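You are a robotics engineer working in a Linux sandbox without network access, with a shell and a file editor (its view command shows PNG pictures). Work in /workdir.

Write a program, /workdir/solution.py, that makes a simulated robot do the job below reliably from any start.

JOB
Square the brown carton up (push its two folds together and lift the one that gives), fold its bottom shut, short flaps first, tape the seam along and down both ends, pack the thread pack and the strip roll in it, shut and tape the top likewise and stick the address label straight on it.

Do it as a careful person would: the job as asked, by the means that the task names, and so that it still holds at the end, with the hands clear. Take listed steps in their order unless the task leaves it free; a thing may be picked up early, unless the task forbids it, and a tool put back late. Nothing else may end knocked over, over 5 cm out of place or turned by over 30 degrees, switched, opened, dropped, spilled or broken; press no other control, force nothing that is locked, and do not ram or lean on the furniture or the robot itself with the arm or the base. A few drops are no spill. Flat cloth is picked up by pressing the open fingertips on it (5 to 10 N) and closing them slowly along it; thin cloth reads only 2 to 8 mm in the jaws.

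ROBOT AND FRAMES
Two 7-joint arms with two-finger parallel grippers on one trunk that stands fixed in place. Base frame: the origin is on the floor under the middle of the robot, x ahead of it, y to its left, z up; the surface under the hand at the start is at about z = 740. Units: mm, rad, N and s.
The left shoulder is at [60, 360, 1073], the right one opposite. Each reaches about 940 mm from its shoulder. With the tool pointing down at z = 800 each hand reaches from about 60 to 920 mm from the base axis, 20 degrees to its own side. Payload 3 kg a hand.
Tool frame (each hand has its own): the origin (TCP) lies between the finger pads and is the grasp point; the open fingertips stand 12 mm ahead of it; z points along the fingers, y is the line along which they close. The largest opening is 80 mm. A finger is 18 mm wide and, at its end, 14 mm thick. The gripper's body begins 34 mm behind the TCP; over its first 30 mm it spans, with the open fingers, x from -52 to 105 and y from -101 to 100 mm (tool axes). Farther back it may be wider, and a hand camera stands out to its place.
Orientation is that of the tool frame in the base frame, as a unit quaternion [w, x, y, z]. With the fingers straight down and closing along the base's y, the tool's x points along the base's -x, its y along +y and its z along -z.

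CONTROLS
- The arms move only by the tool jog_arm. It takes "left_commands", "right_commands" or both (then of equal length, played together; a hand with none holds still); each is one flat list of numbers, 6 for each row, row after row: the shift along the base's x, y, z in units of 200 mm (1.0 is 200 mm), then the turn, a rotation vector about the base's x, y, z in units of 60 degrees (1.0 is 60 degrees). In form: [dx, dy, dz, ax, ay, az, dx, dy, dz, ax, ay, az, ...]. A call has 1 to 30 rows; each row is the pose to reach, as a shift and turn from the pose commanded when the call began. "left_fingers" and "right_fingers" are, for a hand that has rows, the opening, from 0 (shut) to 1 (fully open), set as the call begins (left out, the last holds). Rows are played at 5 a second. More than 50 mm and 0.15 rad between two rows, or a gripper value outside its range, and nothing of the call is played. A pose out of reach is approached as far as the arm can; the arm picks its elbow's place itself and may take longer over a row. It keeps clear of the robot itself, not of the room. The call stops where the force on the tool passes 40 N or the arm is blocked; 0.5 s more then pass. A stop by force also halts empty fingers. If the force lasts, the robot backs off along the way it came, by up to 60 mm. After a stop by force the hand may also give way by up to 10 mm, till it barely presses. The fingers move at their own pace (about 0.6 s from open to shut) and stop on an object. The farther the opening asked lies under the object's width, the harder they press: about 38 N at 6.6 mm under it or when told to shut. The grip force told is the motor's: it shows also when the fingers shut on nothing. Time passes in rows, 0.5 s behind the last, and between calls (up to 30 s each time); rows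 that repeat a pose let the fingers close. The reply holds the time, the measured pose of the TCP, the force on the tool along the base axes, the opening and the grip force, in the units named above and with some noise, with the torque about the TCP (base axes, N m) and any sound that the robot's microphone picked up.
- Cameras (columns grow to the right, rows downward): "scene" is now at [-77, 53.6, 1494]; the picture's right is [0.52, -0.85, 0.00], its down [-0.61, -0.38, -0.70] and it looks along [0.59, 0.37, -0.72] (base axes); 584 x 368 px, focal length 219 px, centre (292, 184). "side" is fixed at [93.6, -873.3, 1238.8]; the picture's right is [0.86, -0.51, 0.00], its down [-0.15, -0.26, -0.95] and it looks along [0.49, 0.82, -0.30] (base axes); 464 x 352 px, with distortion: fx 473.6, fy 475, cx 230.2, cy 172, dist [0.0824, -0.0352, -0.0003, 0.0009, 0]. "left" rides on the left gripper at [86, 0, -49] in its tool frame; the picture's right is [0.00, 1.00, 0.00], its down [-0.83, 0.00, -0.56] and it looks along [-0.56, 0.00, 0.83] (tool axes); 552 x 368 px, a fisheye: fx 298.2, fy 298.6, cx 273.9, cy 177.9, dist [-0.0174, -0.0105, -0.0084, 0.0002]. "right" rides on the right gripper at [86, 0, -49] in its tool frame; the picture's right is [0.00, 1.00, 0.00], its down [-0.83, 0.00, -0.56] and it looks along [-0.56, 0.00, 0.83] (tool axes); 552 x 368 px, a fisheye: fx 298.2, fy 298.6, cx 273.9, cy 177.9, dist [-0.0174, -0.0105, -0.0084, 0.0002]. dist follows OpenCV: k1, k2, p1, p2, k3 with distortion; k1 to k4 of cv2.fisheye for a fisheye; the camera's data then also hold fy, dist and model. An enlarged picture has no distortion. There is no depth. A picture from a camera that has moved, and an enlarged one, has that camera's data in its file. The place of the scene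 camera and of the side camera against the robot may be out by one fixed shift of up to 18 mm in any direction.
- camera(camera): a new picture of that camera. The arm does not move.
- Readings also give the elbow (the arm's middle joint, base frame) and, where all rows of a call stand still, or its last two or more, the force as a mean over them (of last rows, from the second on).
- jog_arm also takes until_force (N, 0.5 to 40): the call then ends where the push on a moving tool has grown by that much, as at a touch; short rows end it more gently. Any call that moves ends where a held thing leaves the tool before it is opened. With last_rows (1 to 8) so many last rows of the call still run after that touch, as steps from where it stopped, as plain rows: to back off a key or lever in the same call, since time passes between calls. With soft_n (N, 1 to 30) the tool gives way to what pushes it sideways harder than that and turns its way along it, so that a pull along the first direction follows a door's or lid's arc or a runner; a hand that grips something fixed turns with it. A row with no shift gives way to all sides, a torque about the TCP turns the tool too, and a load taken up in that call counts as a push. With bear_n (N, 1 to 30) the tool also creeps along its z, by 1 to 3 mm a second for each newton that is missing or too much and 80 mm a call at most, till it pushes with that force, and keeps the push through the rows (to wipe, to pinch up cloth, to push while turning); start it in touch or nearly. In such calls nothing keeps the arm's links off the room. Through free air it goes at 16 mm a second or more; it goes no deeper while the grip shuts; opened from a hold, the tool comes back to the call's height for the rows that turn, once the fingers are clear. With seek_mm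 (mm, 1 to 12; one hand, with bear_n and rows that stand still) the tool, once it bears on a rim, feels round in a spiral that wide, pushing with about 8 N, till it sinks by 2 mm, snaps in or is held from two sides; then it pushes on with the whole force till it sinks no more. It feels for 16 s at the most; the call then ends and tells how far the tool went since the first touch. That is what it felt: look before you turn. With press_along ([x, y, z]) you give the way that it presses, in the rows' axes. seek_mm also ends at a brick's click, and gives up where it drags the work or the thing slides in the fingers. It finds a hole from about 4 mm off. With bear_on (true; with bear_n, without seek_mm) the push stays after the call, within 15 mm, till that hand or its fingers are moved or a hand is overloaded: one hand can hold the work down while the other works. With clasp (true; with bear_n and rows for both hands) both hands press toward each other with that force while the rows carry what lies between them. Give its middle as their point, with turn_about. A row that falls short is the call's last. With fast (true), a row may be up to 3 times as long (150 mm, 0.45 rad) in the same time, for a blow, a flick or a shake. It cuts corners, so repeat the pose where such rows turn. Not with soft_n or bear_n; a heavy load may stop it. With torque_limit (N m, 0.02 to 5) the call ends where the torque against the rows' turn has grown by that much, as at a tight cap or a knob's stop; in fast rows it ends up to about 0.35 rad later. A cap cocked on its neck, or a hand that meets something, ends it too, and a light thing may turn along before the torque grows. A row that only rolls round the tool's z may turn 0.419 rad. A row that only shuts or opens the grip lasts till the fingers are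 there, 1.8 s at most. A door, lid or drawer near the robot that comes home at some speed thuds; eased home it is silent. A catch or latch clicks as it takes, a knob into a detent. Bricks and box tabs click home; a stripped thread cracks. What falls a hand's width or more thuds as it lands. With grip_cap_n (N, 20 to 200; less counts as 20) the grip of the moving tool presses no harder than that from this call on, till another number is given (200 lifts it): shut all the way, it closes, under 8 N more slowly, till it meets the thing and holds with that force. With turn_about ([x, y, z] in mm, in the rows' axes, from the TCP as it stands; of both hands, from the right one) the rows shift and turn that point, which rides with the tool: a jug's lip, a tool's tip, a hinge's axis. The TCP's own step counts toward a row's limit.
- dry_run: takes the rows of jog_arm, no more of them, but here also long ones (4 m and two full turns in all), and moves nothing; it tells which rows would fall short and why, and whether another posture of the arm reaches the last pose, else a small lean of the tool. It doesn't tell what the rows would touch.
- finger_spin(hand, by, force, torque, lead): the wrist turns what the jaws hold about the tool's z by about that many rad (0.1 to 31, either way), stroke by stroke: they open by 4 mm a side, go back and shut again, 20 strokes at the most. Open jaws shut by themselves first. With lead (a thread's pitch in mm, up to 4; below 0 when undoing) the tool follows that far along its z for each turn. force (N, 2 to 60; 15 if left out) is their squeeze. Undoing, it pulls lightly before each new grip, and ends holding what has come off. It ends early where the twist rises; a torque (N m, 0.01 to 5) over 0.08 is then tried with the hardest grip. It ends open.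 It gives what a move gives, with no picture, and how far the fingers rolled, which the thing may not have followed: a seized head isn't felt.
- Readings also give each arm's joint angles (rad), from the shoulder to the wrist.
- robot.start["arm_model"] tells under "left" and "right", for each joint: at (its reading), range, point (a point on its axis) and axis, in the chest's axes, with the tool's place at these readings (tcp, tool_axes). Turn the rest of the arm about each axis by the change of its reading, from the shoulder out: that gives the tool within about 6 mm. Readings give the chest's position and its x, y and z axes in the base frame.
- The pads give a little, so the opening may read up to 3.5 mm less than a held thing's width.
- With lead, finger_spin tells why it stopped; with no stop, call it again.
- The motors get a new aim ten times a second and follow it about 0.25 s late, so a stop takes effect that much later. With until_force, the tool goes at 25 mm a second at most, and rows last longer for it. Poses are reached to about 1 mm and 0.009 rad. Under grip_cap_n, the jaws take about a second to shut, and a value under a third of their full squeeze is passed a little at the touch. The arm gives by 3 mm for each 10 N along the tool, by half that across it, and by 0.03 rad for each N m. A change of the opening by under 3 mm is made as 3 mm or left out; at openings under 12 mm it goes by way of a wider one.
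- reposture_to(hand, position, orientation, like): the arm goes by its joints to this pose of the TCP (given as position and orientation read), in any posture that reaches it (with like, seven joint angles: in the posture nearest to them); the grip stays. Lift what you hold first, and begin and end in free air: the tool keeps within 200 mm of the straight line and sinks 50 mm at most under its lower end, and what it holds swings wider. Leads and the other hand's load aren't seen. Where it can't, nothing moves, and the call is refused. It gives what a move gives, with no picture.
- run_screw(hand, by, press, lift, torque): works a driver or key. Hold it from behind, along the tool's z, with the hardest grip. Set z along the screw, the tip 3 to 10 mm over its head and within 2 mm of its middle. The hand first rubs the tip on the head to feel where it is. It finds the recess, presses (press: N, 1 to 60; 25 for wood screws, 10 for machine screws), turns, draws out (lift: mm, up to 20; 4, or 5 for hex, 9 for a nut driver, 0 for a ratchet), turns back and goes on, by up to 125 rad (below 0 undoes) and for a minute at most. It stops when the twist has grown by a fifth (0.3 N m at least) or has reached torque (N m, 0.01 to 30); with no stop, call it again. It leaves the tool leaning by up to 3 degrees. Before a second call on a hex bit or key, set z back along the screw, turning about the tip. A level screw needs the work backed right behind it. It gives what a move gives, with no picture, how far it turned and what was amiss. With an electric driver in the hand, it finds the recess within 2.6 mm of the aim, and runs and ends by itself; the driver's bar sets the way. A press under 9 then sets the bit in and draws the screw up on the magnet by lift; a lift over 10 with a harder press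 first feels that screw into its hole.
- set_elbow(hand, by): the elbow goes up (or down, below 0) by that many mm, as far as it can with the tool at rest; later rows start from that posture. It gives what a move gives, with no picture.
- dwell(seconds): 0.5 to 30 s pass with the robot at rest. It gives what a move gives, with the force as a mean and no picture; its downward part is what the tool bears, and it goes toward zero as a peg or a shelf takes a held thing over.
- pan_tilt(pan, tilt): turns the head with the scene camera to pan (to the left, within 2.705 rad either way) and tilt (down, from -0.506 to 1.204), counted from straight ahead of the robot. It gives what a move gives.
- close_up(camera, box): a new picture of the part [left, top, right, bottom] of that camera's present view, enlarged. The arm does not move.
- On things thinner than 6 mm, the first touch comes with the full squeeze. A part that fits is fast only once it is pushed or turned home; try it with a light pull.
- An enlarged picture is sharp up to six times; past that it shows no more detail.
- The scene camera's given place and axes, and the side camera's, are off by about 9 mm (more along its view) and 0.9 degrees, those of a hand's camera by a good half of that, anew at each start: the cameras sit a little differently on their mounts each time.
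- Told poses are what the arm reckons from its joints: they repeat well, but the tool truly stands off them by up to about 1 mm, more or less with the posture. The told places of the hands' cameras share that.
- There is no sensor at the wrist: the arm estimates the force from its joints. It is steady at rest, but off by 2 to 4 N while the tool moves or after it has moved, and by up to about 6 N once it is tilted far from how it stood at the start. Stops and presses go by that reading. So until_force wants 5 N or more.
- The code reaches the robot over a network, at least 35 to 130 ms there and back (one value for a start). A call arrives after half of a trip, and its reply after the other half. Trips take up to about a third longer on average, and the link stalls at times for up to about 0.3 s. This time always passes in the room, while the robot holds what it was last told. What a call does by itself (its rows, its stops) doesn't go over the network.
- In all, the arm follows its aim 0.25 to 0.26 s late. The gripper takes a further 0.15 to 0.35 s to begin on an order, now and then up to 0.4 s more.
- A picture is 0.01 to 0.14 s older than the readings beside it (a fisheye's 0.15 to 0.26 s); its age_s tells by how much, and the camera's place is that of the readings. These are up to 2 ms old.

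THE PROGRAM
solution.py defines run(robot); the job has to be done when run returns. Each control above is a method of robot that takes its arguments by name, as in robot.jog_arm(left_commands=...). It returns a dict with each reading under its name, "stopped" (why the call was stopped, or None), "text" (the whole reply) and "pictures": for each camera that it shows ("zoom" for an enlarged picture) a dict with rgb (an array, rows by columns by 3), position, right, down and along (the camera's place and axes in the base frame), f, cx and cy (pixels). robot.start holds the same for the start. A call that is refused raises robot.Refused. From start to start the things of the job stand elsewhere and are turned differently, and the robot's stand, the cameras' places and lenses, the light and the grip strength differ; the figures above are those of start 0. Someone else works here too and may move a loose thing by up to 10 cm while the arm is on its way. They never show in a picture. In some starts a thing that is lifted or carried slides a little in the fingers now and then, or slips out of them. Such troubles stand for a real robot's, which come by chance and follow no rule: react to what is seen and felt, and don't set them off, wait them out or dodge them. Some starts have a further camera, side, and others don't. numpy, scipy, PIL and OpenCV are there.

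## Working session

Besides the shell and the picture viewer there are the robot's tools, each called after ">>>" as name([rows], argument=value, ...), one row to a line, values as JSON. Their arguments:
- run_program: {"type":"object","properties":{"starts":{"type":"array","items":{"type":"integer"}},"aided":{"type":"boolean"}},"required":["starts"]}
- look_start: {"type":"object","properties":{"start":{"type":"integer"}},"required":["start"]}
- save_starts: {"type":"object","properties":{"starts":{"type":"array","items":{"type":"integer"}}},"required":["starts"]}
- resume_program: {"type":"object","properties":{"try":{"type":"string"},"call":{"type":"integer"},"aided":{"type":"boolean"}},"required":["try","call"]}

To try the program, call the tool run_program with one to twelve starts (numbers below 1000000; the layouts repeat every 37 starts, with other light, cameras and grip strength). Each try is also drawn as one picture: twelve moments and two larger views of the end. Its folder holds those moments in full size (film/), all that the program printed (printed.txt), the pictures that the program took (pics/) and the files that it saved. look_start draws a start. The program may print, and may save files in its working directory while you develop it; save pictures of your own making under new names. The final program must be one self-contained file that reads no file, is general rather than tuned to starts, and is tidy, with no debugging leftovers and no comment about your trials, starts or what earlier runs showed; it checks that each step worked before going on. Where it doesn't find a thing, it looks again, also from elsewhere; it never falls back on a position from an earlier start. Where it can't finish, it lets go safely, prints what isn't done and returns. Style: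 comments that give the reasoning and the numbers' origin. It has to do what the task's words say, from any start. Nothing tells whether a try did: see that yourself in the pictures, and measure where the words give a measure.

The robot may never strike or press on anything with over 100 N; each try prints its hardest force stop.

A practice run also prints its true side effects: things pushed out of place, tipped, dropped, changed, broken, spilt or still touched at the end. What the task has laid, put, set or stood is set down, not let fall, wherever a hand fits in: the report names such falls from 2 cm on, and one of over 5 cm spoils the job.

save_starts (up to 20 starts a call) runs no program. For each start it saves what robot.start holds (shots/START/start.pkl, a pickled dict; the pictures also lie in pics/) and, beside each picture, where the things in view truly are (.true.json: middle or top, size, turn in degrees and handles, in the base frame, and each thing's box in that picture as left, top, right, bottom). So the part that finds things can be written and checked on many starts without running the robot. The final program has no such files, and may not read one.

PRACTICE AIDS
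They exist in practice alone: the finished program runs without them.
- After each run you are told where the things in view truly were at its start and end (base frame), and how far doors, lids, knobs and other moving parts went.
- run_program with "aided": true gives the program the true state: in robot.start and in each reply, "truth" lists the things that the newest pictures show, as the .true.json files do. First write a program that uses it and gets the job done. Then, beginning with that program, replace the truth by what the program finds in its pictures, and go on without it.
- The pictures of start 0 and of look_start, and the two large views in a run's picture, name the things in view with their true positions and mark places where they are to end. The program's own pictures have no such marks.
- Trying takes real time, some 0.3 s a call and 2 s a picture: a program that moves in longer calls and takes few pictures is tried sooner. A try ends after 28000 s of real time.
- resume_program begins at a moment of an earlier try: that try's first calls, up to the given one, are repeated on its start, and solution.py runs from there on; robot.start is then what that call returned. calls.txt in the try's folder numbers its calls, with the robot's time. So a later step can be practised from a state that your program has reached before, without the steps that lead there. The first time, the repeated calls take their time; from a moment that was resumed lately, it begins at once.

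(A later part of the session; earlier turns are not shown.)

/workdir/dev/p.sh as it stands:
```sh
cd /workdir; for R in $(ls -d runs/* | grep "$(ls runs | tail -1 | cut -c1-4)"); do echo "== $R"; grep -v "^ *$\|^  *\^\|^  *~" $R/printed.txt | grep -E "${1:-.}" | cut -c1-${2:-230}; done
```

```bash
cd /workdir && cat src/d_arms.py src/e_plan.py
```

```text
# ---------------------------------------------------------------- moving

def mirrored(pose):
    """The right hand's twin of a pose of the left hand."""
    flip = np.diag([1.0, -1.0, 1.0])
    return flip @ pose[0], flip @ pose[1] @ flip


def pair(pose):
    return {LEFT: pose, RIGHT: mirrored(pose)}


class Arms:
    """The robot's controls in terms of poses: (position, rotation matrix), either of which may be None
    to keep it. With `at`, poses are given in the axes of a thing that stands at that place."""

    def __init__(self, robot):
        self.robot, self.now, self.heard = robot, dict(robot.start), ""
        self.aim = {hand: self.pose(hand) for hand, _ in SIDES}

    def call(self, name, **arguments):
        reply = getattr(self.robot, name)(**arguments)
        self.now.update(reply)
        self.heard += "".join(line for line in reply["text"].splitlines() if line.startswith("heard"))
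        return reply

    def pose(self, hand):
        w, x, y, z = self.now[hand + "_orientation"]
        return vec(*self.now[hand + "_position"]), Rotation.from_quat([x, y, z, w]).as_matrix()

    def opening(self, hand):
        return self.now[hand + "_opening"]

    def force(self, hand):
        return vec(*self.now[hand + "_force"])

    @staticmethod
    def absolute(pose, at, last):
        return (last[0] if pose[0] is None else placed(pose[0], at),
                last[1] if pose[1] is None else rot(Z, at[2]) @ pose[1])

    def move(self, *waypoints, at=(0, 0, 0), step=40, turn=8, hold=0, fingers=None, **options):
        """Moves straight through the waypoints ({hand: pose}) by at most `step` and `turn` a row, and
        waits `hold` rows. True if a touch that was asked for ended it."""
        hands = [hand for hand, _ in SIDES if any(hand in w for w in waypoints)]
        rows = [{hand: self.aim[hand] for hand in hands}]
        for waypoint in waypoints:
            ways = {}
            for hand, (p, r) in rows[-1].items():
                to_p, to_r = self.absolute(waypoint.get(hand, (None, None)), at, (p, r))
                ways[hand] = p, r, to_p - p, Rotation.from_matrix(to_r @ r.T).as_rotvec()
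            count = max(1, int(np.ceil(max(max(np.linalg.norm(shift) / step, np.degrees(np.linalg.norm(spin)) / turn)
                                           for _, _, shift, spin in ways.values()) - 1e-6)))
            rows += [{hand: (p + shift * k, Rotation.from_rotvec(spin * k).as_matrix() @ r)
                      for hand, (p, r, shift, spin) in ways.items()} for k in np.arange(1, count + 1) / count]
        rows = rows[1:] + rows[-1:] * hold
        if fingers is not None:
            options.update({hand + "_fingers": min(fingers / 80, 1) for hand in hands})
        for part in np.array_split(np.array(rows), np.ceil(len(rows) / 30)):
            for hand in hands:
                p0, r0 = self.aim[hand]
                options[hand + "_commands"] = [float(v) for p, r in (row[hand] for row in part) for v in (
                    *(p - p0) / 200, *Rotation.from_matrix(r @ r0.T).as_rotvec() / (np.pi / 3))]
            reply = self.call("jog_arm", **options)
            self.aim.update(part[-1])
            if reply["stopped"]:
                self.aim = {hand: self.pose(hand) for hand, _ in SIDES}
                if "as much as was asked" in reply["stopped"]:
                    return True
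                raise Trouble(reply["stopped"])
            for hand in hands:
                if "out of reach" in reply["text"] and np.linalg.norm(self.pose(hand)[0] - self.aim[hand][0]) > 5:
                    self.aim[hand] = self.pose(hand)
                    raise Trouble(f"the {hand} hand doesn't reach its pose")
        return False

    def go(self, hand, *poses, **options):
        return self.move(*({hand: pose} for pose in poses), **options)

    def shift(self, hands, by, **options):
        return self.move({hand: (self.aim[hand][0] + by, None) for hand in hands}, **options)

    def rise(self, hands, height):
        ways = {hand: (vec(*self.aim[hand][0][:2], height), None) for hand in hands if self.aim[hand][0][2] < height - 1}
        if ways:
            self.move(ways)

    def grip(self, hand, opening, **options):
        self.go(hand, (None, None), fingers=opening, hold=4, **options)
        return self.opening(hand)

    def tuck(self):
        """Raises the left elbow, which brings it in, away from the wall."""
        if self.now["left_elbow"][1] > 320:
            self.call("set_elbow", hand=LEFT, by=150)

    def solve(self, hand, pose, like):
        """The joint angles for this pose that Newton's method reaches from those in `like`."""
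        model, angles = self.now["arm_model"][hand], vec(*like)
        for _ in range(25):
            turn, origin, points, axes = np.eye(3), vec(*self.now["chest position"]), [], []
            for point, axis, change in zip(model["point"], model["axis"], angles - model["at"]):
                points.append(turn @ point + origin)
                axes.append(turn @ axis)
                spin = rot(axis, np.degrees(change))
                origin, turn = origin + turn @ (point - spin @ point), turn @ spin
            tcp = turn @ model["tcp"] + origin
            miss = np.r_[(pose[0] - tcp) / 1000, Rotation.from_matrix(pose[1] @ model["tool_axes"] @ turn.T).as_rotvec()]
            slopes = np.hstack([np.cross(axes, tcp - points) / 1000, axes]).T
            step = slopes.T @ np.linalg.solve(slopes @ slopes.T + 1e-4 * np.eye(6), miss)
            angles = np.clip(angles + step / max(1, np.abs(step).max() / 0.4), *np.transpose(model["range"]))
        return angles.tolist()

    def swing(self, hand, pose, like, at=(0, 0, 0)):
        """Goes by the joints. The posture is given exactly, which leaves the arm no choice of elbow."""
        position, turn = pose = self.absolute(pose, at, self.aim[hand])
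        x, y, z, w = Rotation.from_matrix(turn).as_quat().tolist()
        reply = self.call("reposture_to", hand=hand, position=position.tolist(), orientation=[w, x, y, z],
                          like=self.solve(hand, pose, like))
        self.aim[hand] = pose
        if reply["stopped"]:
            self.aim = {hand: self.pose(hand) for hand, _ in SIDES}
            raise Trouble(reply["stopped"])

    def hover(self, hand, position, yaw=0):
        """Swings to there with the fingers down. Straight moves that turn the hand, or that raise the upper arm
        through the vertical, carry the elbow outward, and the wall is near. So the shoulder stays square,
        or turns inward where the upper arm leans ahead (from 560 out at z = 1040, nearer when lower)."""
        side = dict(SIDES)[hand]
        across, ahead = 360 - side * position[1], position[0] - 60
        inward = np.arctan2(across, ahead)
        shoulder = max(inward + 0.2, 0) * (np.hypot(across, ahead) > 560 + 0.7 * (position[2] - 1040))
        try:
            self.swing(hand, (position, down(yaw)), [shoulder, 0, inward - shoulder, 2.2, 0, 1, inward + side * np.radians(yaw)])
        except self.robot.Refused:      # a swing needs more room beside the other arm than a straight move
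            self.go(hand, (position, down(yaw)))


# Postures (the same numbers serve either arm). All keep the elbow in, as there is a wall on the left.
PUSHING = [0.1, -0.12, -0.1, 2.71, 0.6, 0.65, -2.1]
CLASPING = [0.18, 0.3, 0.01, 2.6, 1.97, 1.18, -0.59]
TIPPING = [0.14, 0.44, -0.03, 2.5, 2.0, 1.5, -1.4]
FOLDING = [0.1, 0.4, 0.0, 2.4, 1.6, 1.3, 0.3]
TAPING = [0.45, 1.0, -0.4, 1.3, 2.0, 1.57, 1.4]
PEELING = [-0.06, 0.64, 0.33, 1.9, -2.04, 0.69, 0.45]


# ---------------------------------------------------------------- poses of the hands at the carton
# A fingertip ends 12 beyond the TCP and is 18 wide, hence the 12s and 9s.

def from_hinge(across, height):
    """A point of the carton's cross-section while it is pushed open, from the left hinge of its bottom wall."""
    return vec(0, 100 - across, TABLE + 3.5 + height)


def pusher(angle, press, lift, lean):
    """The left hand against the foot of the left wall, leaning away so that the wall misses its body."""
    finger, side = vec(sin(lean), -cos(lean)), vec(cos(lean), sin(lean))
    height = -2.5 + 12 * cos(lean) + 9 * sin(lean)
    tip, body = vec(0, height) + 9 * side + 12 * finger, vec(0, height) + 50 * side - 45 * finger
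    by_tip = -tip[0] - 3.5 * sin(angle) - np.tan(np.radians(lean)) * min(tip[1], 0)
    by_body = (vec(-sin(angle), cos(angle)) @ body - 3.5) / sin(angle)
    return from_hinge(min(by_tip, by_body) + press, height + lift), rot(X, -lean) @ down(-90)


def lifter(angle, press, lift=0):
    """The right hand with the edge of its fingertips in the groove of the right fold, which rises as the
    carton opens. Flat, it must push on the upper layer alone: a push on the lower one holds the carton shut."""
    lean = np.interp(angle, (10, 50), (25, 0))
    edge = vec(200, lift + np.interp(angle, (10, 30), (1.3, 0))) + (140 - press) * vec(cos(angle), sin(angle))
    tcp = edge + 12 * vec(sin(lean), cos(lean)) + 9 * vec(cos(lean), -sin(lean))
    return from_hinge(*tcp), rot(X, lean) @ down(90)


def bender(angle, press, gap):
    """The right hand astride that fold, 50 open: one fingertip on the top wall, one at the side wall."""
    square, lean = min(angle, 90), np.interp(angle, (100, 125), (15, 0))
    height = 140 * sin(square) + 3.5 + gap - 50 * sin(15)
    fold = vec(200 + 140 * cos(square) + 3.5 * sin(square), 140 * sin(square) - 3.5 * cos(square))
    across = max(fold[0] - (fold[1] - height) * np.tan(np.radians(15)), 200 + (3.5 + height * cos(square)) / sin(square))
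    upper = (vec(across - press, height) + 50 * vec(-cos(15), sin(15))
             + 140 * vec(cos(angle) - cos(square), sin(angle) - sin(square)))
    tcp = upper - 25 * vec(-cos(lean), sin(lean)) + 12 * vec(sin(lean), cos(lean))
    return from_hinge(*tcp), rot(X, lean) @ down()


def slanted(out, height, slant):
    """Both hands from the sides, fingertips at this place, `slant` off the vertical, cameras on top."""
    turn = rot(X, -slant) @ down(90)
    return pair((vec(0, out, height) - 12 * turn[:, 2], turn))


def at_long_flaps(middle, out, up, slant):
    return slanted(71.75 + out, middle + LONG_HINGE + up, slant)


def spreading(angle):
    """Fingertips (out, up from the hinge), slanted by 45, that bend a long flap outward by this angle:
    first the finger's side leads the flap's edge, then its tip takes over, 50 from the hinge."""
    along, normal = vec(sin(angle), cos(angle)), vec(-cos(angle), sin(angle))
    if angle < 45:
        return (FLAP * along + 1.75 * normal - np.interp(angle, (0, 45), (13, 20)) * vec(sin(45), cos(45))
                - 9 * vec(cos(45), -sin(45)))
    return 50 * along + (1.75 + 9 * cos(angle - 45)) * normal


def folding(angle, reach=50):
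    """Fingertips, slanted by 70, that hold a long flap at this angle from outside."""
    along, normal = vec(-sin(angle), cos(angle)), vec(cos(angle), sin(angle))
    if angle < -70:
        return FLAP * along + 1.75 * normal - (FLAP - reach) * vec(sin(70), cos(70)) + 9 * vec(cos(70), -sin(70))
    return reach * along + (1.75 + 9 * abs(cos(angle + 70))) * normal


def peeling(skew):
    """Fingers that dip by 38 towards the label's end, `skew` off its length, closing on its faces."""
    ahead, up = rot(Y, 38) @ X, rot(Y, 38) @ Z
    finger = rot(up, skew) @ ahead
    return np.column_stack([np.cross(up, finger), up, finger])


GUN_GRIP = 6                # the gun is gripped as near its heavy head as the roll leaves room for a finger
ROLLER = (172.0, 37.5)      # its roller from that grip: along the handle, and across it
GUN_SPOT = (500, -250)      # right of the work place, with room for the gun to turn all round
GUN_TILT = 35               # held level, its weight would swivel it between the pads of a weak grip


def gun_tilted(place, tilt=GUN_TILT, lift=30):
    """The hand's pose that raises the gun's tail, its head being `lift` over the table."""
    return placed(vec(130 * (1 - cos(tilt)), 0, 770 + lift + 170 * sin(tilt)), place), down(place[2]) @ rot(Y, tilt)


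def gun_lifting(place):
    """The table bears the head till the gun is tilted. The arm reaches that pose only up to x = 690."""
    near = vec(min(place[0], 650), *place[1:])
    return [*(gun_tilted(place + k * (near - place), k * GUN_TILT, 3) for k in np.linspace(0, 1, 5)), gun_tilted(near)]


def gun_route(start, end):
    """Poses that bring the lifted gun from before one place to before another. It is heavy enough to knock
    things over if it falls, so its head stays low, and it turns only at its spot."""
    turning = [(*GUN_SPOT, yaw) for yaw in np.linspace(start[2], end[2], 4)]
    return [gun_tilted(place) for place in ((GUN_SPOT[0], *start[1:]), *turning, (GUN_SPOT[0], *end[1:]))]


GUN_RISING = [gun_tilted((*GUN_SPOT, -90), tilt) for tilt in np.linspace(GUN_TILT, 90, 5)]      # till it hangs


def roller_in_hand(length, seat):
    return rot(Y, seat[0]) @ -vec(length, ROLLER[1], 0) + seat[1] * Z


def gun_pose(roller, lean, length=ROLLER[0], seat=(0, 0), force=np.zeros(3)):
    """The right hand's pose that puts the gun's roller there, level, the handle leaning towards the robot by
    `lean`. Arm and grip give by 0.3 mm/N and 0.04 rad/N m, so the pose lies deeper by what `force` takes."""
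    handle = vec(sin(lean), 0, -cos(lean))
    turn = np.column_stack([-handle, np.cross(-Y, handle), Y]) @ rot(Y, -seat[0])
    lever = turn @ roller_in_hand(length, seat)
    return (roller - lever - 0.3 * force,
            Rotation.from_rotvec(-0.04 * np.cross(lever, force) / 1000).as_matrix() @ turn)


# ---------------------------------------------------------------- room on the table

PITCH = 4
CELLS = grid((200, 1000), (-520, 700), PITCH)


def footprint(solids, places):
    mask = np.zeros(CELLS.shape[:2], np.uint8)
    for place in places:
        for solid in solids:
            corners = np.rint((placed(solid, place)[:, :2] - CELLS[0, 0]) / PITCH).astype(np.int32)
            cv2.fillConvexPoly(mask, cv2.convexHull(corners[:, ::-1].copy()), 1)
    return mask > 0


def distance(mask):
    return PITCH * cv2.distanceTransform(np.uint8(~mask), cv2.DIST_L2, 5).clip(0, 1000)


def along(route):
    return [a + (b - a) * k for a, b in zip(route, route[1:]) for k in np.linspace(0, 1, 12)]


def drag_route(start, goal, obstacles):
    """Slide first, round a corner that keeps the flat carton clear of the obstacles, then turn."""
    room, unturned = distance(obstacles), vec(*goal[:2], start[2])

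    def merit(corner):
        gaps = [min(room[footprint(FLAT.solids, [p])].min(), 30) for p in along([start, corner, unturned])]
        return np.mean(gaps) + 3 * min(gaps) - (np.linalg.norm(corner - start) + np.linalg.norm(unturned - corner)) / 100

    corners = [start + (unturned - start) * (a, b, 0) for a, b in ((0.5, 0.5), (0.6, 0.1), (1, 0), (0.1, 0.6), (0, 1))]
    return [start, max(corners, key=merit), unturned, goal]


def hand_solids(opening):
    """Seen from above at yaw 0: the open fingers, and the body with its camera."""
    return ([block((-9, 9), (side * opening / 2, side * (opening / 2 + 20)), (0,)) for side in (1, -1)],
            [block((-31, 31), (-101, 101), (0,)), block((-105, 52), (-20, 20), (0,))])
```

```bash
cd /workdir && sed -n 286,500p src/f_job.py
```

```text
        return self.keeps(hand, lambda: self.arms.hover(hand, position, yaw))

    def set_down(self, hand):
        """Lowers the held thing onto the table and lets go. False if it slipped out before."""
        arms, lie = self.arms, self.lie[self.held[hand]]
        x, y, z = arms.aim[hand][0]
        done = (self.carry(hand, (vec(x, y, min(z, lie.grip + 20)), None), step=25)
                and self.carry(hand, (vec(x, y, lie.grip - 2), None), step=4, until_force=6))
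        if done:
            del self.held[hand]
            arms.grip(hand, lie.width + PLAY)
        arms.rise([hand], lie.grip + 60)
        return done

    def put_back(self, hand):
        """Brings the held thing to where it came from, picking it up again if it slips out on the way."""
        thing = self.held[hand]
        for _ in range(4):
            place, position, yaw = self.home[thing]
            if thing is GUN:
                over = (self.carry(hand, *gun_route(self.where[GUN], (*position[:2], yaw)), step=30)
                        and self.carry(hand, *gun_lifting(vec(*position[:2], yaw))[::-1], step=12, turn=4))
            else:
                over = (self.carry(hand, (vec(*self.arms.aim[hand][0][:2], 990), None), step=25)
                        and self.carry_over(hand, position + 200 * Z, yaw))
            if over and self.set_down(hand):
                self.where[thing] = place
                return
            self.take(thing)
        raise Trouble(f"the {thing.name} keeps slipping out")

    def clear(self, zones):
        """Sets goods that lie in the first of the zones aside, out of all the zones if there is room."""
        moved = False
        for thing in GOODS:
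            for _ in range(3):
                if not (self.outline_of(thing) & zones[0]).any():
                    break
                target = self.free_place(thing, self.overview()[0], zones)
                if target is None:
                    break
                place, position, yaw = self.take(thing)
                spin = wrap(target[2] + 45, 180) - 45 - yaw
                end = placed(position - vec(*place[:2], 0), (*target[:2], spin))
                if self.carry(LEFT, (position + 190 * Z, None), step=25) and self.carry_over(LEFT, end + 190 * Z, yaw + spin):
                    self.set_down(LEFT)
                    self.where[thing] = vec(*target[:2], wrap(place[2] + spin, 180))
                self.find(thing)
                moved = True
        return moved

    def free_place(self, thing, bare, zones):
        """The nearest bare place out of the zones, with room for the fingers around it."""
        here = self.where[thing]
        taken = ~(bare | (distance(self.outline_of(thing)) < 30)) | footprint(FEEDER, [self.where[LABEL]])
        for other in GOODS:
            if other is not thing:
                taken |= self.outline_of(other) | footprint([FINGER_ROOM], [self.where[other]])
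        for count in range(len(zones), 0, -1):
            options = []
            for yaw in (0, -45, 45, -90):
                own = footprint(self.lie[thing].solids, [(*CELLS[20, 20], yaw)])[:41, :41]
                gripped = own | footprint([FINGER_ROOM], [(*CELLS[20, 20], yaw)])[:41, :41]
                blocked = (cv2.dilate(np.uint8(distance(taken) < 12), np.uint8(gripped))
                           | cv2.dilate(np.uint8(distance(np.any(zones[:count], axis=0)) < 8), np.uint8(own))) > 0
                blocked |= (CELLS[..., 1] > self.wall - 125) | (CELLS[..., 1] < self.bench[1]) | (CELLS[..., 0] > 820)
                cost = np.linalg.norm(CELLS - here[:2], axis=2) + abs(yaw) / 3 + 1e6 * blocked
                if not blocked.all():
                    options.append((cost.min(), (*CELLS[np.unravel_index(cost.argmin(), cost.shape)], yaw)))
            if options:
                return vec(*min(options)[1])
        return None

    # ------------------------------------------------------------ the flat carton

    def lay_out(self):
        """Draws the flat carton to where both hands get all round it, moving goods that are in the way."""
        arms = self.arms
        self.survey(THINGS)
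        for hand in BOTH:
            self.view(hand)     # from rest a hand sees mostly table, which gives its camera's tint
        if not any(self.calibrate(self.find(FLAT)) for _ in range(3)):
            raise Trouble("the hands' pictures of the flat carton don't agree")
        _, edge, self.wall = self.overview()
        dbg(self, "edge", edge, "wall", self.wall)
        # Near enough for both hands to get behind it, and all on the table; squaring leaves it 70 to the right.
        self.bench = vec(max(450, edge + 125), 60, 0)
        goal = self.bench + (0, 45, 0)
        # Where the left hand works low down, and where the carton's flaps would be in the way of picking.
        work = footprint([block((-300, 125), (-300, 310), (0,)), block((-300, 45), (0, 400), (0,)),
                          block((-300, 175), (-300, 180), (0,))], [self.bench])
        gun = self.find(GUN)
        self.rest([RIGHT])
        obstacles = footprint(GUN_BODY, [gun]) | footprint(FEEDER, [self.find(LABEL)])
        for thing in GOODS:
            self.find(thing)
        for _ in range(14):
            flat = self.find(FLAT)
            if np.linalg.norm((flat - goal)[:2]) < 10 and abs(flat[2]) < 3:
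                self.clear([work])
                if self.calibrate(flat):
                    return
                continue
            route = drag_route(flat, goal, obstacles)
            if self.clear([distance(footprint(FLAT.solids, along(route))) < 12, work]):
                flat = route[0] = self.find(FLAT)
            # The wrists turn along with it, so at most by 40 degrees a stroke.
            self.drag(route[:3] + [vec(*goal[:2], flat[2] - np.clip(flat[2], -40, 40))])
        raise Trouble("the flat carton doesn't follow the fingers")

    def drag(self, route):
        """Both hands aim 5 into the flat carton, which is some 12 N each, and draw it along the route."""
        arms, twist = self.arms, route[0][2] + (route[-1][2] - route[0][2]) / 2

        def pressing(place, height):
            poses = pair((vec(0, 70, height), down(-90)))
            return {hand: arms.absolute(pose, (*place[:2], place[2] - twist), None) for hand, pose in poses.items()}

        for hand, side in SIDES:
            arms.hover(hand, pressing(route[0], 1000)[hand][0] + 80 * side * Y, route[0][2] - twist - 90 * side)
        arms.move(pressing(route[0], 900), pressing(route[0], 780), fingers=50)
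        arms.move(pressing(route[0], 769), step=6)
        arms.move(pressing(route[0], 759), step=2)      # slowly: the table under it doesn't give
        for start, end in zip(route, route[1:]):
            change = end - start
            count = int(np.ceil(max(np.linalg.norm(change[:2]) / 80, abs(change[2]) / 14)))
            for k in range(count):
                arms.tuck()
                arms.move(pressing(start + change * (k + 1) / count, 759), step=20, turn=4)
        arms.shift(BOTH, 30 * Z, step=15)
        arms.move({hand: (arms.aim[hand][0] + vec(0, 60 * side, 70), None) for hand, side in SIDES})
        self.rest()
        self.where[FLAT] = route[-1]

    def measure_walls(self, angle):
        return self.measure(887, lambda place, n: tube(place, n[0]), [angle], [15])[0]

    def push_open(self):
        """Pushes the folds together and lifts the right one till the walls stand upright. Let go, they sink
        back more than half way."""
        arms, flat = self.arms, self.where[FLAT]
        self.carton = vec(*placed(70 * Y, flat)[:2], flat[2])

        def between(angle, press, lift=0, lean=None):
            lean = np.interp(angle, (15, 45), (10, 25)) if lean is None else lean
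            return {LEFT: pusher(angle, press, lift + np.interp(angle, (8, 16), (0, 3)), lean), RIGHT: lifter(angle, press, lift)}

        arms.swing(LEFT, between(2, -20, 150)[LEFT], PUSHING, at=self.carton)
        arms.hover(RIGHT, placed(vec(0, -200, 1000), flat), 90)
        arms.move(between(2, -20, 50), at=self.carton, fingers=50)
        arms.move(between(2, -20, 8), at=self.carton, step=15)
        # The arms give by 10.5 each at the 25 N that it takes; the higher the fold, the less is needed.
        arms.move(between(2, -20), between(2, 10.5), at=self.carton, step=4, hold=2)
        dbg(self, "squeeze", arms.force(LEFT), arms.force(RIGHT))
        arms.move(*(between(a, np.interp(a, (8, 14, 22, 45, 90), (10.5, 7, 4, 3, 2)))
                    for a in (3.5, 5, 6.5, 8, 10, 12, 14, 16, 19, *range(22, 91, 4))), at=self.carton, hold=1)
        dbg(self, "up", arms.force(LEFT), arms.force(RIGHT))
        arms.move(*(between(a, np.interp(a, (30, 50), (-4, 0)), lean=25) for a in range(85, 29, -5)), at=self.carton)
        arms.move({hand: (arms.aim[hand][0] + vec(0, 25 * side, 5), None) for hand, side in SIDES}, step=8)

    def square_up(self):
        """Opens the carton, then bends it past square so that it stays."""
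        arms = self.arms
        self.push_open()
        angle = self.measure_walls(35)
        start = self.carton

        def slid(poses, a):
            """The carton slides over to the work place before the right hand begins to bear on it."""
            by = np.interp(a, (angle, 72), (0, self.bench[1] - start[1])) * Y
            return {hand: (position + by, turn) for hand, (position, turn) in poses.items()}

        def press(a):
            return np.interp(a, (22, 45, 90, 100), (3, 2, 1.5, 0))

        def astride(a):
            return bender(a, press(a), np.interp(a, (angle, angle + 7, 75, 90, 105, 125), (0, 2, 1, -6, -5, -1)))

        arms.swing(LEFT, pusher(angle, -25, 150, 25), PUSHING, at=start)
        arms.hover(RIGHT, placed(bender(angle, -32, 160)[0], start), start[2])
        arms.move({LEFT: pusher(angle, -25, 40, 25), RIGHT: bender(angle, -32, 55)}, at=start, fingers=50)
        arms.move({LEFT: pusher(angle, -10, 1.5, 25), RIGHT: bender(angle, -32, 0)}, at=start, step=10)
        arms.move({LEFT: pusher(angle, 2.5, 1.5, 25), RIGHT: bender(angle, 2.5, 0)}, at=start, step=6)
        dbg(self, "astride", arms.force(LEFT), arms.force(RIGHT))
        arms.move(*(slid({LEFT: pusher(a, press(a), 1.5, 25), RIGHT: astride(a)}, a) for a in (*np.arange(angle + 5, 87, 5), 89, 93)),
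                  at=start, step=14, hold=1)
        dbg(self, "square", arms.force(LEFT), arms.force(RIGHT))
        arms.shift([LEFT], 12 * Y, step=3)
        arms.shift([LEFT], vec(0, 18, 5))
        arms.shift([LEFT], vec(0, 30, 200))
        self.carton = vec(*placed((self.bench[1] - start[1]) * Y, start)[:2], start[2])
        furthest = 130      # held there for 30 s, the creases come back to square
        for _ in range(3):
            arms.go(RIGHT, *(astride(a) for a in np.linspace(95, furthest, 9)), at=self.carton, step=13, hold=1)
            arms.call("dwell", seconds=30)
            dbg(self, "bent", arms.force(RIGHT))
            arms.go(RIGHT, *(bender(a, press(a), np.interp(a, (95, 125), (2, -1))) for a in np.linspace(furthest - 4, 95, 8)),
                    at=self.carton, step=13, hold=1)
            arms.shift([RIGHT], vec(0, -30, 50), step=15)
            left = self.measure_walls(90)
            if left > 87.5:
                return
            # Not yet square: the right hand alone presses on the top wall and draws it over again.
            furthest = min(furthest + 90 - left, 138)
            self.rest([LEFT])
            position, turn = bender(90, -5, 0)
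            position = position + vec(0, 140 * -cos(left), 140 * (sin(left) - 1))
            arms.go(RIGHT, (position + 100 * Z, turn), (position + 20 * Z, turn), at=self.carton, fingers=50)
            arms.go(RIGHT, (position - 5 * Z, turn), at=self.carton, step=4, hold=1)
        raise Trouble("the carton doesn't stay square")

    # ------------------------------------------------------------ turning the carton

    def tip(self, half, heights, contact, pitch, opening, like=None):
        """Clasps the carton between the fingertips of both hands, lifts it, tips it away by 90 degrees
```

```bash
cd /workdir && sed -n 500,702p src/f_job.py; cat dev/mk.py; cat src/a_geom.py
```

```text
        """Clasps the carton between the fingertips of both hands, lifts it, tips it away by 90 degrees
        and sets it down at the work place. `heights` are its middle's before, on the way and after;
        `contact` is the fingers' place (x, z) from that middle, and `pitch` their turn at the start."""
        arms, start, end = self.arms, self.carton, self.bench

        def clasp(share, height, squeeze):
            place = start + (end - start) * share
            tipped = rot(Z, place[2]) @ rot(Y, 90 * share)
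            turn = rot(Y, pitch) @ rot(X, -80) @ down(90)
            poses = pair((vec(contact[0], half - squeeze, contact[1]) - turn @ vec(9, 0, 12), turn))
            return {hand: (vec(*place[:2], height) + tipped @ p, tipped @ r) for hand, (p, r) in poses.items()}

        before, lifted, after = heights
        if like:
            for hand, pose in clasp(0, before + 200, -60).items():
                arms.swing(hand, pose, like)
        arms.move(clasp(0, before + 110, -35), fingers=opening)
        arms.move(clasp(0, before, -20), step=25)
        arms.move(clasp(0, before, 8), step=4, hold=2)
        dbg(self, "clasp", arms.force(LEFT), arms.force(RIGHT))
        if arms.force(LEFT)[1] - arms.force(RIGHT)[1] < 12:
            raise Trouble("the carton isn't between the hands")
        arms.move(clasp(0, before + 10, 8), *(clasp(k, lifted, 8) for k in np.linspace(0, 1, 7)), clasp(1, after + 10, 8),
                  step=12, turn=5)
        arms.move(clasp(1, after, 8), step=4, hold=1)
        arms.move(clasp(1, after, -8), step=4)
        arms.move(clasp(1, after, -35), clasp(1, after + 110, -45), step=30)
        self.carton = end.copy()

    def stand_up(self):
        self.tip(HALF_LONG, (TABLE + HALF_WIDE, 893, ON_FLAPS + 2), (0, 25), -45, 70, CLASPING)
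        self.carton[2] = 90     # the seam now runs across
        if np.abs(self.measure_flaps(ON_FLAPS, 0, 0)).max() > 20:
            raise Trouble("the carton doesn't stand on its flaps")

    def turn_over(self):
        self.tip(HALF_WIDE, (ON_FLAPS, 905, TABLE + HALF_LONG), (0, 0), -90, 50, TIPPING)
        self.tip(HALF_WIDE, (TABLE + HALF_LONG, 905, ON_BOTTOM), (-26, 15), -90, 50)
        if np.abs(self.measure_flaps(ON_BOTTOM, 0, 0)).max() > 25:
            raise Trouble("the carton doesn't stand upright")

    # ------------------------------------------------------------ folding

    def fold_bottom_ends(self):
        """The inner finger of each open hand pushes a short flap in and down past shut, so that it stays."""
        arms = self.arms

        def astride(out, up):
            return pair((vec(0, out + 40, ON_FLAPS + 60.5 + up), down()))

        for _ in range(2):
            across = self.carton - (0, 0, 90)
            arms.move(astride(140, 200), astride(130, 40), at=across, fingers=80, step=30)
            arms.move(*(astride(*p) for p in ((95, 38), (82, 33), (82, -26))), at=across, step=5)
            arms.move(*(astride(*p) for p in ((84, -30), (86, -33), (89, -35), (92, -36), (95, -36))), at=across, step=2, hold=10)
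            arms.move(astride(82, -15), astride(82, 30), at=across, step=10)
            arms.move(astride(82, 100), at=across)
            if self.measure_flaps(ON_FLAPS, 90, 0)[:2].min() > 65:
                return
        raise Trouble("the short flaps spring back")

    def fold_bottom_sides(self):
        """Turns the carton by one long flap till the seam points ahead, then folds both long flaps."""
        arms, start = self.arms, self.carton - (0, 0, 90)
        self.rest([LEFT])
        pinch = (vec(71.75, 0, ON_FLAPS + 99.5), down(90))
        arms.go(RIGHT, (pinch[0] + 75 * Z, pinch[1]), at=start, fingers=30)
        arms.go(RIGHT, pinch, at=start, step=15)
        if not 1.5 < arms.grip(RIGHT, 0) < 6:
            raise Trouble("the long flap isn't between the fingers")
        end = self.bench - (0, 0, 90)
        arms.go(RIGHT, *(arms.absolute(pinch, start + (end - start) * k, None) for k in np.arange(1, 10) / 9), hold=1)
        arms.grip(RIGHT, 30)
        arms.shift([RIGHT], 60 * Z, step=20)
        self.carton = self.bench.copy()
        self.measure_flaps(ON_FLAPS, 90, 0, hidden=True)
        for hand, pose in at_long_flaps(ON_FLAPS, 128, 160, 70).items():
            arms.swing(hand, pose, FOLDING, at=self.carton)
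        arms.move(at_long_flaps(ON_FLAPS, 38, 60, 70), at=self.carton, fingers=40)
        arms.move(*(at_long_flaps(ON_FLAPS, *folding(a, np.interp(a, (30, 80), (58, 42))), 70)
                    for a in (0, 20, 40, 55, 70, 80, 88)),
                  at_long_flaps(ON_FLAPS, -42, 8, 70), at=self.carton, step=4, hold=15)
        self.leave_flaps(ON_FLAPS)

    def leave_flaps(self, middle):
        """The long flaps spring back about half way; from there one hand can shut both."""
        self.arms.move(*(at_long_flaps(middle, *p, 70) for p in ((-27, 45), (28, 70), (110, 130))), at=self.carton, step=15)
        if self.measure_flaps(middle, 90, 45, hidden=True)[2:].min() < 28:
            raise Trouble("the long flaps spring back")

    def spread(self):
        """Bends the top's long flaps outward, to make room for the body of the hand that packs."""
        arms = self.arms
        over = spreading(0) + (-4, 0)
        for hand, pose in at_long_flaps(ON_BOTTOM, 100, 200, 45).items():
            arms.swing(hand, pose, FOLDING, at=self.carton)
        arms.move(at_long_flaps(ON_BOTTOM, *(over + (0, 60)), 45), at_long_flaps(ON_BOTTOM, *(over + (0, 25)), 45),
                  at=self.carton, fingers=40)
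        arms.move(*(at_long_flaps(ON_BOTTOM, *p, 45) for p in (over, *map(spreading, (0, 10, 20, 30, 45, 60, 75, 90, 100)))),
                  at=self.carton, step=5, hold=10)
        arms.move(*(at_long_flaps(ON_BOTTOM, *p, 45) for p in (*map(spreading, (90, 75, 60, 45)), (120, 120))),
                  at=self.carton, step=12)
        if self.measure_flaps(ON_BOTTOM, 0, -50)[2:].max() > -35:
            raise Trouble("the long flaps don't stay spread")

    def pack(self, thing):
        """The pack goes in at the far end and the roll at the other, each with the hand's camera towards
        the middle, where there is room for it. The hand's body stops at the rim, the goods 10 over the floor."""
        arms, low = self.arms, 805
        if thing is PACK:
            (x, y), yaw, inward = (25, 10), 0, 0
        else:
            x, y, _ = max(block((-44, 44), (-10, 10), (797,)), key=lambda p: np.linalg.norm(self.packed - p, axis=1).min())
            yaw, inward = -180 * (x < 0), -12 * np.sign(x)
        self.rest()
        for _ in range(4):
            _, position, _ = self.take(thing)
            over = placed(vec(x + inward, y, low + 190), self.carton)
            if (self.carry(LEFT, (vec(*position[:2], over[2]), None), step=25)
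                    and self.carry_over(LEFT, over, yaw + self.carton[2])
                    and self.carry(LEFT, (vec(x + inward, y, low + 48), None), at=self.carton, step=15)
                    and self.carry(LEFT, (vec(x, y, low + 44), None), (vec(x, y, low), None), at=self.carton, step=4, hold=1)):
                dbg(self, "in", arms.force(LEFT))
                del self.held[LEFT]
                arms.grip(LEFT, self.lie[thing].width + 10)
                arms.go(LEFT, (vec(x, y, low + 44), None), (vec(x + inward, y, low + 50), None), at=self.carton, step=15)
            self.packed = self.look_inside(thing)
            if self.packed is not None:
                del self.where[thing]
                self.measure_flaps(ON_BOTTOM, 0, -55)
                return
            self.measure_flaps(ON_BOTTOM, 0, -55)
            self.rest()
        raise Trouble(f"the {thing.name} keeps slipping out")

    def look_inside(self, thing):
        """The places, in the carton's axes, that show the thing's colour in there; None if it isn't in."""
        self.arms.rise([LEFT], 995)
        self.arms.hover(LEFT, placed(vec(60, 0, 1000), self.carton), self.carton[2])
        self.arms.go(LEFT, (vec(53, 0, 990), rot(Y, 28) @ down()), at=self.carton, fingers=80)    # the camera looks down
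        view, cells = self.view(LEFT), block(range(-96, 97, 4), range(-68, 69, 4), (797,))
        seen = cells[sample(view.likeness(thing.colour), view.pixels(placed(cells, self.carton))[None])[0] > 0]
        dbg(self, "inside", 16 * len(seen), seen.sum(0) / max(len(seen), 1))
        return seen if len(seen) > 60 else None     # 1000 mm2, less than half the roll's end

    def fold_top(self):
        """The goods keep the short flaps from being bent past shut, so one hand holds them down while the
        other brings the first long flap over them."""
        arms, rim = self.arms, ON_BOTTOM + LONG_HINGE

        def astride(out, up):
            return {LEFT: (vec(out + 40, 0, rim + 10.5 + up), down(-90)), RIGHT: (vec(-out - 40, 0, rim + 10.5 + up), down(90))}

        def fold(hand):
            arms.swing(hand, at_long_flaps(ON_BOTTOM, 130, 150, 70)[hand], FOLDING, at=self.carton)
            arms.go(hand, *(at_long_flaps(ON_BOTTOM, *p, 70)[hand] for p in ((110, 60), (100, -8), folding(-80) - (0, 8))),
                    at=self.carton, fingers=50, step=15)
            arms.go(hand, *(at_long_flaps(ON_BOTTOM, *folding(a), 70)[hand]
                            for a in (-80, -70, -55, -40, -20, 0, 20, 40, 55, 70, 80)), at=self.carton, step=6, hold=1)

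        shut = at_long_flaps(ON_BOTTOM, *(folding(90, 42) - (0, 6)), 70)
        arms.move({LEFT: (vec(170, 114, rim + 200), None), RIGHT: (vec(-170, -114, rim + 200), None)},
                  astride(130, 130), astride(130, 40), at=self.carton, fingers=80)
        arms.move(*(astride(*p) for p in ((95, 38), (82, 33), (82, -13))), at=self.carton, step=5, hold=10)
        arms.move(astride(82, 30), astride(100, 90), at=self.carton, step=12)
        arms.go(RIGHT, (vec(-100, -250, rim + 190), None), at=self.carton)
        arms.go(LEFT, (vec(0, 40, rim + 110), None), (vec(0, 40, rim + 50), None), at=self.carton)
        arms.go(LEFT, (vec(0, 40, rim + 8), None), at=self.carton, step=5, hold=1)
        fold(RIGHT)
        arms.go(LEFT, (vec(0, 40, rim + 60), None), (vec(0, 220, rim + 200), None), at=self.carton, step=20)
        arms.go(RIGHT, shut[RIGHT], at=self.carton, step=3, hold=1)
        fold(LEFT)
        arms.move(shut, at=self.carton, step=3, hold=25)
        self.leave_flaps(ON_BOTTOM)

    # ------------------------------------------------------------ taping

    def hold_shut(self, top, x):
        """The left hand, open across the seam, presses both long flaps down with about 15 N."""
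        self.arms.hover(LEFT, placed(vec(x, 0, top + 120), self.carton), self.carton[2])
        self.arms.go(LEFT, (vec(x, 0, top + 65), None), at=self.carton, fingers=70)
        self.arms.go(LEFT, (vec(x, 0, top + 5), None), at=self.carton, step=5, hold=1)
        dbg(self, "hold", self.arms.force(LEFT))

    def stand_off(self, top):
        self.arms.shift([LEFT], 27 * Z, step=6)
        self.arms.rise([LEFT], top + 100)
        self.arms.hover(LEFT, placed(vec(40, 230, top + 130), self.carton))

    def fetch_gun(self):
        """Takes the gun and turns it upright beside the carton. If it has slid in the fingers, they
        hold it less firmly, so it is put down and taken anew."""
        arms = self.arms
        for attempt in range(6):
            place, _, _ = self.take(GUN)
            if not (self.carry(RIGHT, *gun_route(place, (*GUN_SPOT, -90)), *GUN_RISING, step=30)
                    and self.keeps(RIGHT, lambda: arms.swing(RIGHT, GUN_READY, TAPING, at=self.bench))):
                continue
            swivel, sunk = self.seat()
            if abs(swivel) < 3 + attempt and abs(sunk) < 6 + attempt:
                return
            self.return_gun()
        raise Trouble("the tape gun keeps slipping")
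# usage: mk.py [final] | mk.py until [run step]
import sys,glob,pickle,os
src=''.join(open(f).read() for f in sorted(glob.glob('/workdir/src/*.py')))
if sys.argv[1]=='final':
    src=''.join(l for l in src.splitlines(True) if 'dbg(' not in l)
else:
    res=None
    if len(sys.argv)>2:
        res=glob.glob('/workdir/runs/%s*/state_%s.pkl'%(sys.argv[2],sys.argv[3]))[0]; print(res,'call',pickle.load(open(res,'rb'))[3])
    src+='\nRESUME=%r; UNTIL=%s; LETGO=%s; QUIET=True; OFFSET=%s\n'%(res,sys.argv[1],bool(os.environ.get("LETGO")),os.environ.get("OFF",0))+open('/workdir/dev/hook.py').read()
open('/workdir/solution.py','w').write(src); compile(src,'solution.py','exec')
import cv2
import numpy as np
from scipy.spatial.transform import Rotation

# Lengths are in mm and angles in degrees throughout, except for joint angles (rad).
TABLE = 740.0
X, Y, Z = np.eye(3)
LEFT, RIGHT = "left", "right"
SIDES = ((LEFT, 1), (RIGHT, -1))


class Trouble(Exception):
    """A step that did not work."""


# ---------------------------------------------------------------- geometry

def vec(*values):
    return np.array(values, float)


def unit(v):
    return np.asarray(v, float) / np.linalg.norm(v)


def sin(angle):
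    return np.sin(np.radians(angle))


def cos(angle):
    return np.cos(np.radians(angle))


def wrap(angle, period=360):
    return (angle + period / 2) % period - period / 2


def rot(axis, angle):
    return Rotation.from_rotvec(unit(axis) * np.radians(angle)).as_matrix()


def down(yaw=0):
    """Fingers straight down; at yaw 0 they close along y and the camera is on the robot's side."""
    return rot(Z, yaw) @ np.diag([-1.0, 1.0, -1.0])


def placed(points, place):
    """Points given in a thing's own axes, for the thing at place = (x, y, yaw)."""
    c, s = cos(place[2]), sin(place[2])
    return np.asarray(points, float) @ vec([c, s, 0], [-s, c, 0], [0, 0, 1]) + vec(place[0], place[1], 0)


def block(xs, ys, zs):
    return np.array([(x, y, z) for x in xs for y in ys for z in zs], float)


def drum(x, y, radius, zs):
    return np.array([(x + radius * cos(a), y + radius * sin(a), z) for a in range(0, 360, 15) for z in zs])
```

```bash
cd /workdir && ls runs | tail -12; sh dev/p.sh "seat|FAILED|roll \(|tape \[|SLIP" 190 | tail -50; cat dev/hook.py
```

```text
090_start26
090_start27
090_start29
090_start32
091_start20
092_start14
093_start14
094_start14
095_start14
096_start14
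097_start14
098_start27
== runs/098_start27
  #300 seat [-0.3 -0.   1.2  2.5] 0.98 || C [455.0, 131.0, 856.0] y179.0 t90 bbf:50 bw:91 fbf:49 ftf:0 lbf:91 lw:88 rbf:94 rtf:0 rw:88
  #305 seat [-0.2  0.4  0.5  2.1] 1.00 || C [455.0, 131.0, 856.0] y179.0 t90 bbf:90 btf:0 bw:91 fbf:90 ftf:0 lbf:91 lw:88 rbf:94 rtf:0 rw:88


# ================= dev hook =================
import pickle, json, sys, time
np.set_printoptions(precision=1, suppress=True, linewidth=200)
_call = Arms.call
DEV = {"n": 0, "ey": 0, "F": 0}
def _logged(self, name, **k):
    try: r = _call(self, name, **k); DEV["n"] += 1
    except self.robot.Refused as e: print('  REFUSED after #%d' % DEV['n'], name, k.get('hand'), k.get('position'), e); raise
    DEV["ey"] = max(DEV["ey"], self.now["left_elbow"][1])
    with open("log.jsonl", "a") as f:
        f.write(json.dumps({"n": DEV["n"], "name": name, "args": k, "r": {a: b for a, b in r.items() if a not in ("pictures", "arm_model")}}, default=lambda o: np.asarray(o).tolist()) + "\n")
    keep = [l for l in r["text"].split("\n") if not l.startswith(("clock", "left_", "right_", "chest", "head pan", "left joints", "right joints", "stops so far", "hardest", "taken", "heard: rip")) and "f, cx and cy" not in l]
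    keep = [l for l in keep if "as much as was asked" not in l]
    if name == "reposture_to" and np.abs(np.subtract(k["like"], r[k["hand"] + "_joint angles"])).max() > 0.25: print("  #%d POSTURE" % DEV["n"], k["hand"], np.round(k["like"], 2).tolist(), r[k["hand"] + "_joint angles"])
    if keep: print("  #%d" % DEV["n"], name, " | ".join(keep)[:220])
    if self.now["left_elbow"][1] > 402 and name != "camera": print("  #%d ELBOW" % DEV["n"], self.now["left_elbow"], self.now["left_position"])
    return r
Arms.call = _logged
def _keep_aims(name):
    old = getattr(Arms, name)
    def new(self, *a, **k):
        try: return old(self, *a, **k)
        finally: DEV.setdefault("aims", {})[DEV["n"]] = dict(self.aim); pickle.dump(DEV["aims"], open("aims.pkl", "wb"))
    setattr(Arms, name, new)
_keep_aims("move"); _keep_aims("swing")
def _truth(job): return {t["name"]: t for t in job.arms.now.get("truth", [])}
def dbg(job, tag, *a):
    T = _truth(job); c = T.get("brown carton")
    o = " C %s y%s t%s" % (c["centre"], c["yaw"], c["tilt"]) if c else ""
    o += " " + " ".join("%s:%d" % ("".join(w[0] for w in n.split()[2:]), t["now"]) for n, t in sorted(T.items()) if "now" in t)
    if tag in ("survey", "tape"): o = ""
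    if tag in ("roll", "hold"): o = o.split(" bbf")[0]
    print("  #%d" % DEV["n"], tag, *a, "||" + o if T else "")
def _wrap(name, f):
    old = getattr(Job, name)
    def new(self, *a, **k):
        r = old(self, *a, **k); f(self, r, *a, **k); return r
    setattr(Job, name, new)
_fit = fit
def fit(views, colour, shape, guess, doubt, *a, **k):
    r = _fit(views, colour, shape, guess, doubt, *a, **k); DEV["fit"] = r
    ims = []
    for v in views:
        im = np.clip(v.data["rgb"] * 1.4, 0, 255).astype(np.uint8); S = shape(r[0]); w, n = outline(v, S)
        for u, vv in v.pixels(w @ np.vstack(S)):
            if 0 <= u < im.shape[1] - 1 and 0 <= vv < im.shape[0] - 1: im[int(round(vv)), int(round(u))] = (0, 255, 0)
        ims.append(im)
    cv2.imwrite("fit_%03d.png" % DEV["n"], np.hstack(ims)[..., ::-1])
    return r
def _spot(job, r, thing, *a, **k):
    t = _truth(job).get({"carton": "brown carton", "tape gun": "red tape gun", "fallen tape gun": "red tape gun"}.get(thing.name, thing.name)); e = ""
    if t and r is not None:
        c = vec(*t["centre"][:2]); y = t["yaw"]
        if thing is FLAT: c = c + 70 * vec(cos(y), sin(y))
        if thing in (GUN, FALLEN_GUN): c = vec(*t["handles"][0][:2]) + 56 * vec(cos(y), sin(y))
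        e = "err %s" % vec(*(r[:2] - c), wrap(r[2] - y, 90) if thing is not ROLL else 0)
    print("  #%d spot" % DEV["n"], thing.name, r, "lie%d" % thing.lies.index(job.lie.get(thing, thing.lies[0])), "tilt%s" % (t and t.get("tilt")), "share %.2f" % DEV.get("fit", (0, 0))[1], e)
_wrap("spot", _spot)
def _keeps(job, r, hand, *a):
    if not r: print("  #%d SLIP" % DEV["n"], hand, job.arms.pose(hand)[0], job.arms.pose(hand)[1][:, 2], "after %.1f s" % (job.arms.now["clock"] - DEV.get("t0", 0)))
_wrap("keeps", _keeps)
_grip = Arms.grip
def _g(self, hand, opening, **k):
    r = _grip(self, hand, opening, **k)
    if "grip_cap_n" in k: DEV["t0"] = self.now["clock"]
    return r
Arms.grip = _g
for _n in ("measure", "calibrate"):
    _wrap(_n, lambda job, r, *a, _n=_n, **k: dbg(job, _n, DEV["fit"][0], "share %.2f" % DEV["fit"][1]))
def run(robot):
    job = Job(robot); first = 0
    job.arms.now.setdefault("arm_model", pickle.load(open("/workdir/shots/0/start.pkl", "rb"))["arm_model"])
    if RESUME:
        first, state, aim, DEV["n"] = pickle.load(open(RESUME, "rb"))
        for c, (t, m) in state.pop("cams").items(): job.cameras[c].tint, job.cameras[c].mount = t, m
        things = {t.name: t for t in (*THINGS, FALLEN_GUN)}
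        state["where"] = {things[k]: v for k, v in state["where"].items()}
        state["home"] = {things[k]: v for k, v in state.get("home", {}).items()}
        state["lie"] = {t: t.lies[state.get("lie", {}).get(t.name, 0)] for t in THINGS}; state["fallen"] = {things[k] for k in state.get("fallen", ())} | {FALLEN_GUN}
        state["held"] = {h: things[k] for h, k in state["held"].items()}
        job.__dict__.update(state); job.arms.aim = aim
    for i, (what, step) in enumerate(job.steps()):
        if i < first: continue
        if i > UNTIL: break
        state = {k: v for k, v in job.__dict__.items() if k not in ("arms", "cameras", "where", "held")}
        state["cams"] = {c: (v.tint, v.mount) for c, v in job.cameras.items()}
        state["where"] = {k.name: v for k, v in job.where.items()}
        state["home"] = {k.name: v for k, v in job.home.items()}
        state["lie"] = {t.name: t.lies.index(l) for t, l in job.lie.items()}; state["fallen"] = [t.name for t in job.fallen]
        state["held"] = {h: k.name for h, k in job.held.items()}
        pickle.dump((i, state, job.arms.aim, DEV["n"]), open("state_%d.pkl" % i, "wb"))
        print("STEP", i, what, "@", DEV["n"], "t=%.0f" % job.arms.now["clock"], "ey %.0f" % DEV["ey"]); DEV["ey"] = 0
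        try:
            step()
        except (Trouble, robot.Refused) as e:
            import traceback; traceback.print_exc(limit=-4, file=sys.stdout)
            print("FAILED", what, e, "@", DEV["n"])
            if LETGO: job.let_go()
            break
    if "after" in globals():
        try: after(job, job.arms)
        except (Trouble, robot.Refused) as e:
            import traceback; traceback.print_exc(limit=-4, file=sys.stdout); print("FAILED after", e, "@", DEV["n"])
    print(" " * 3000 if QUIET else "", "END @", DEV["n"], "ey %.0f" % DEV["ey"])
```

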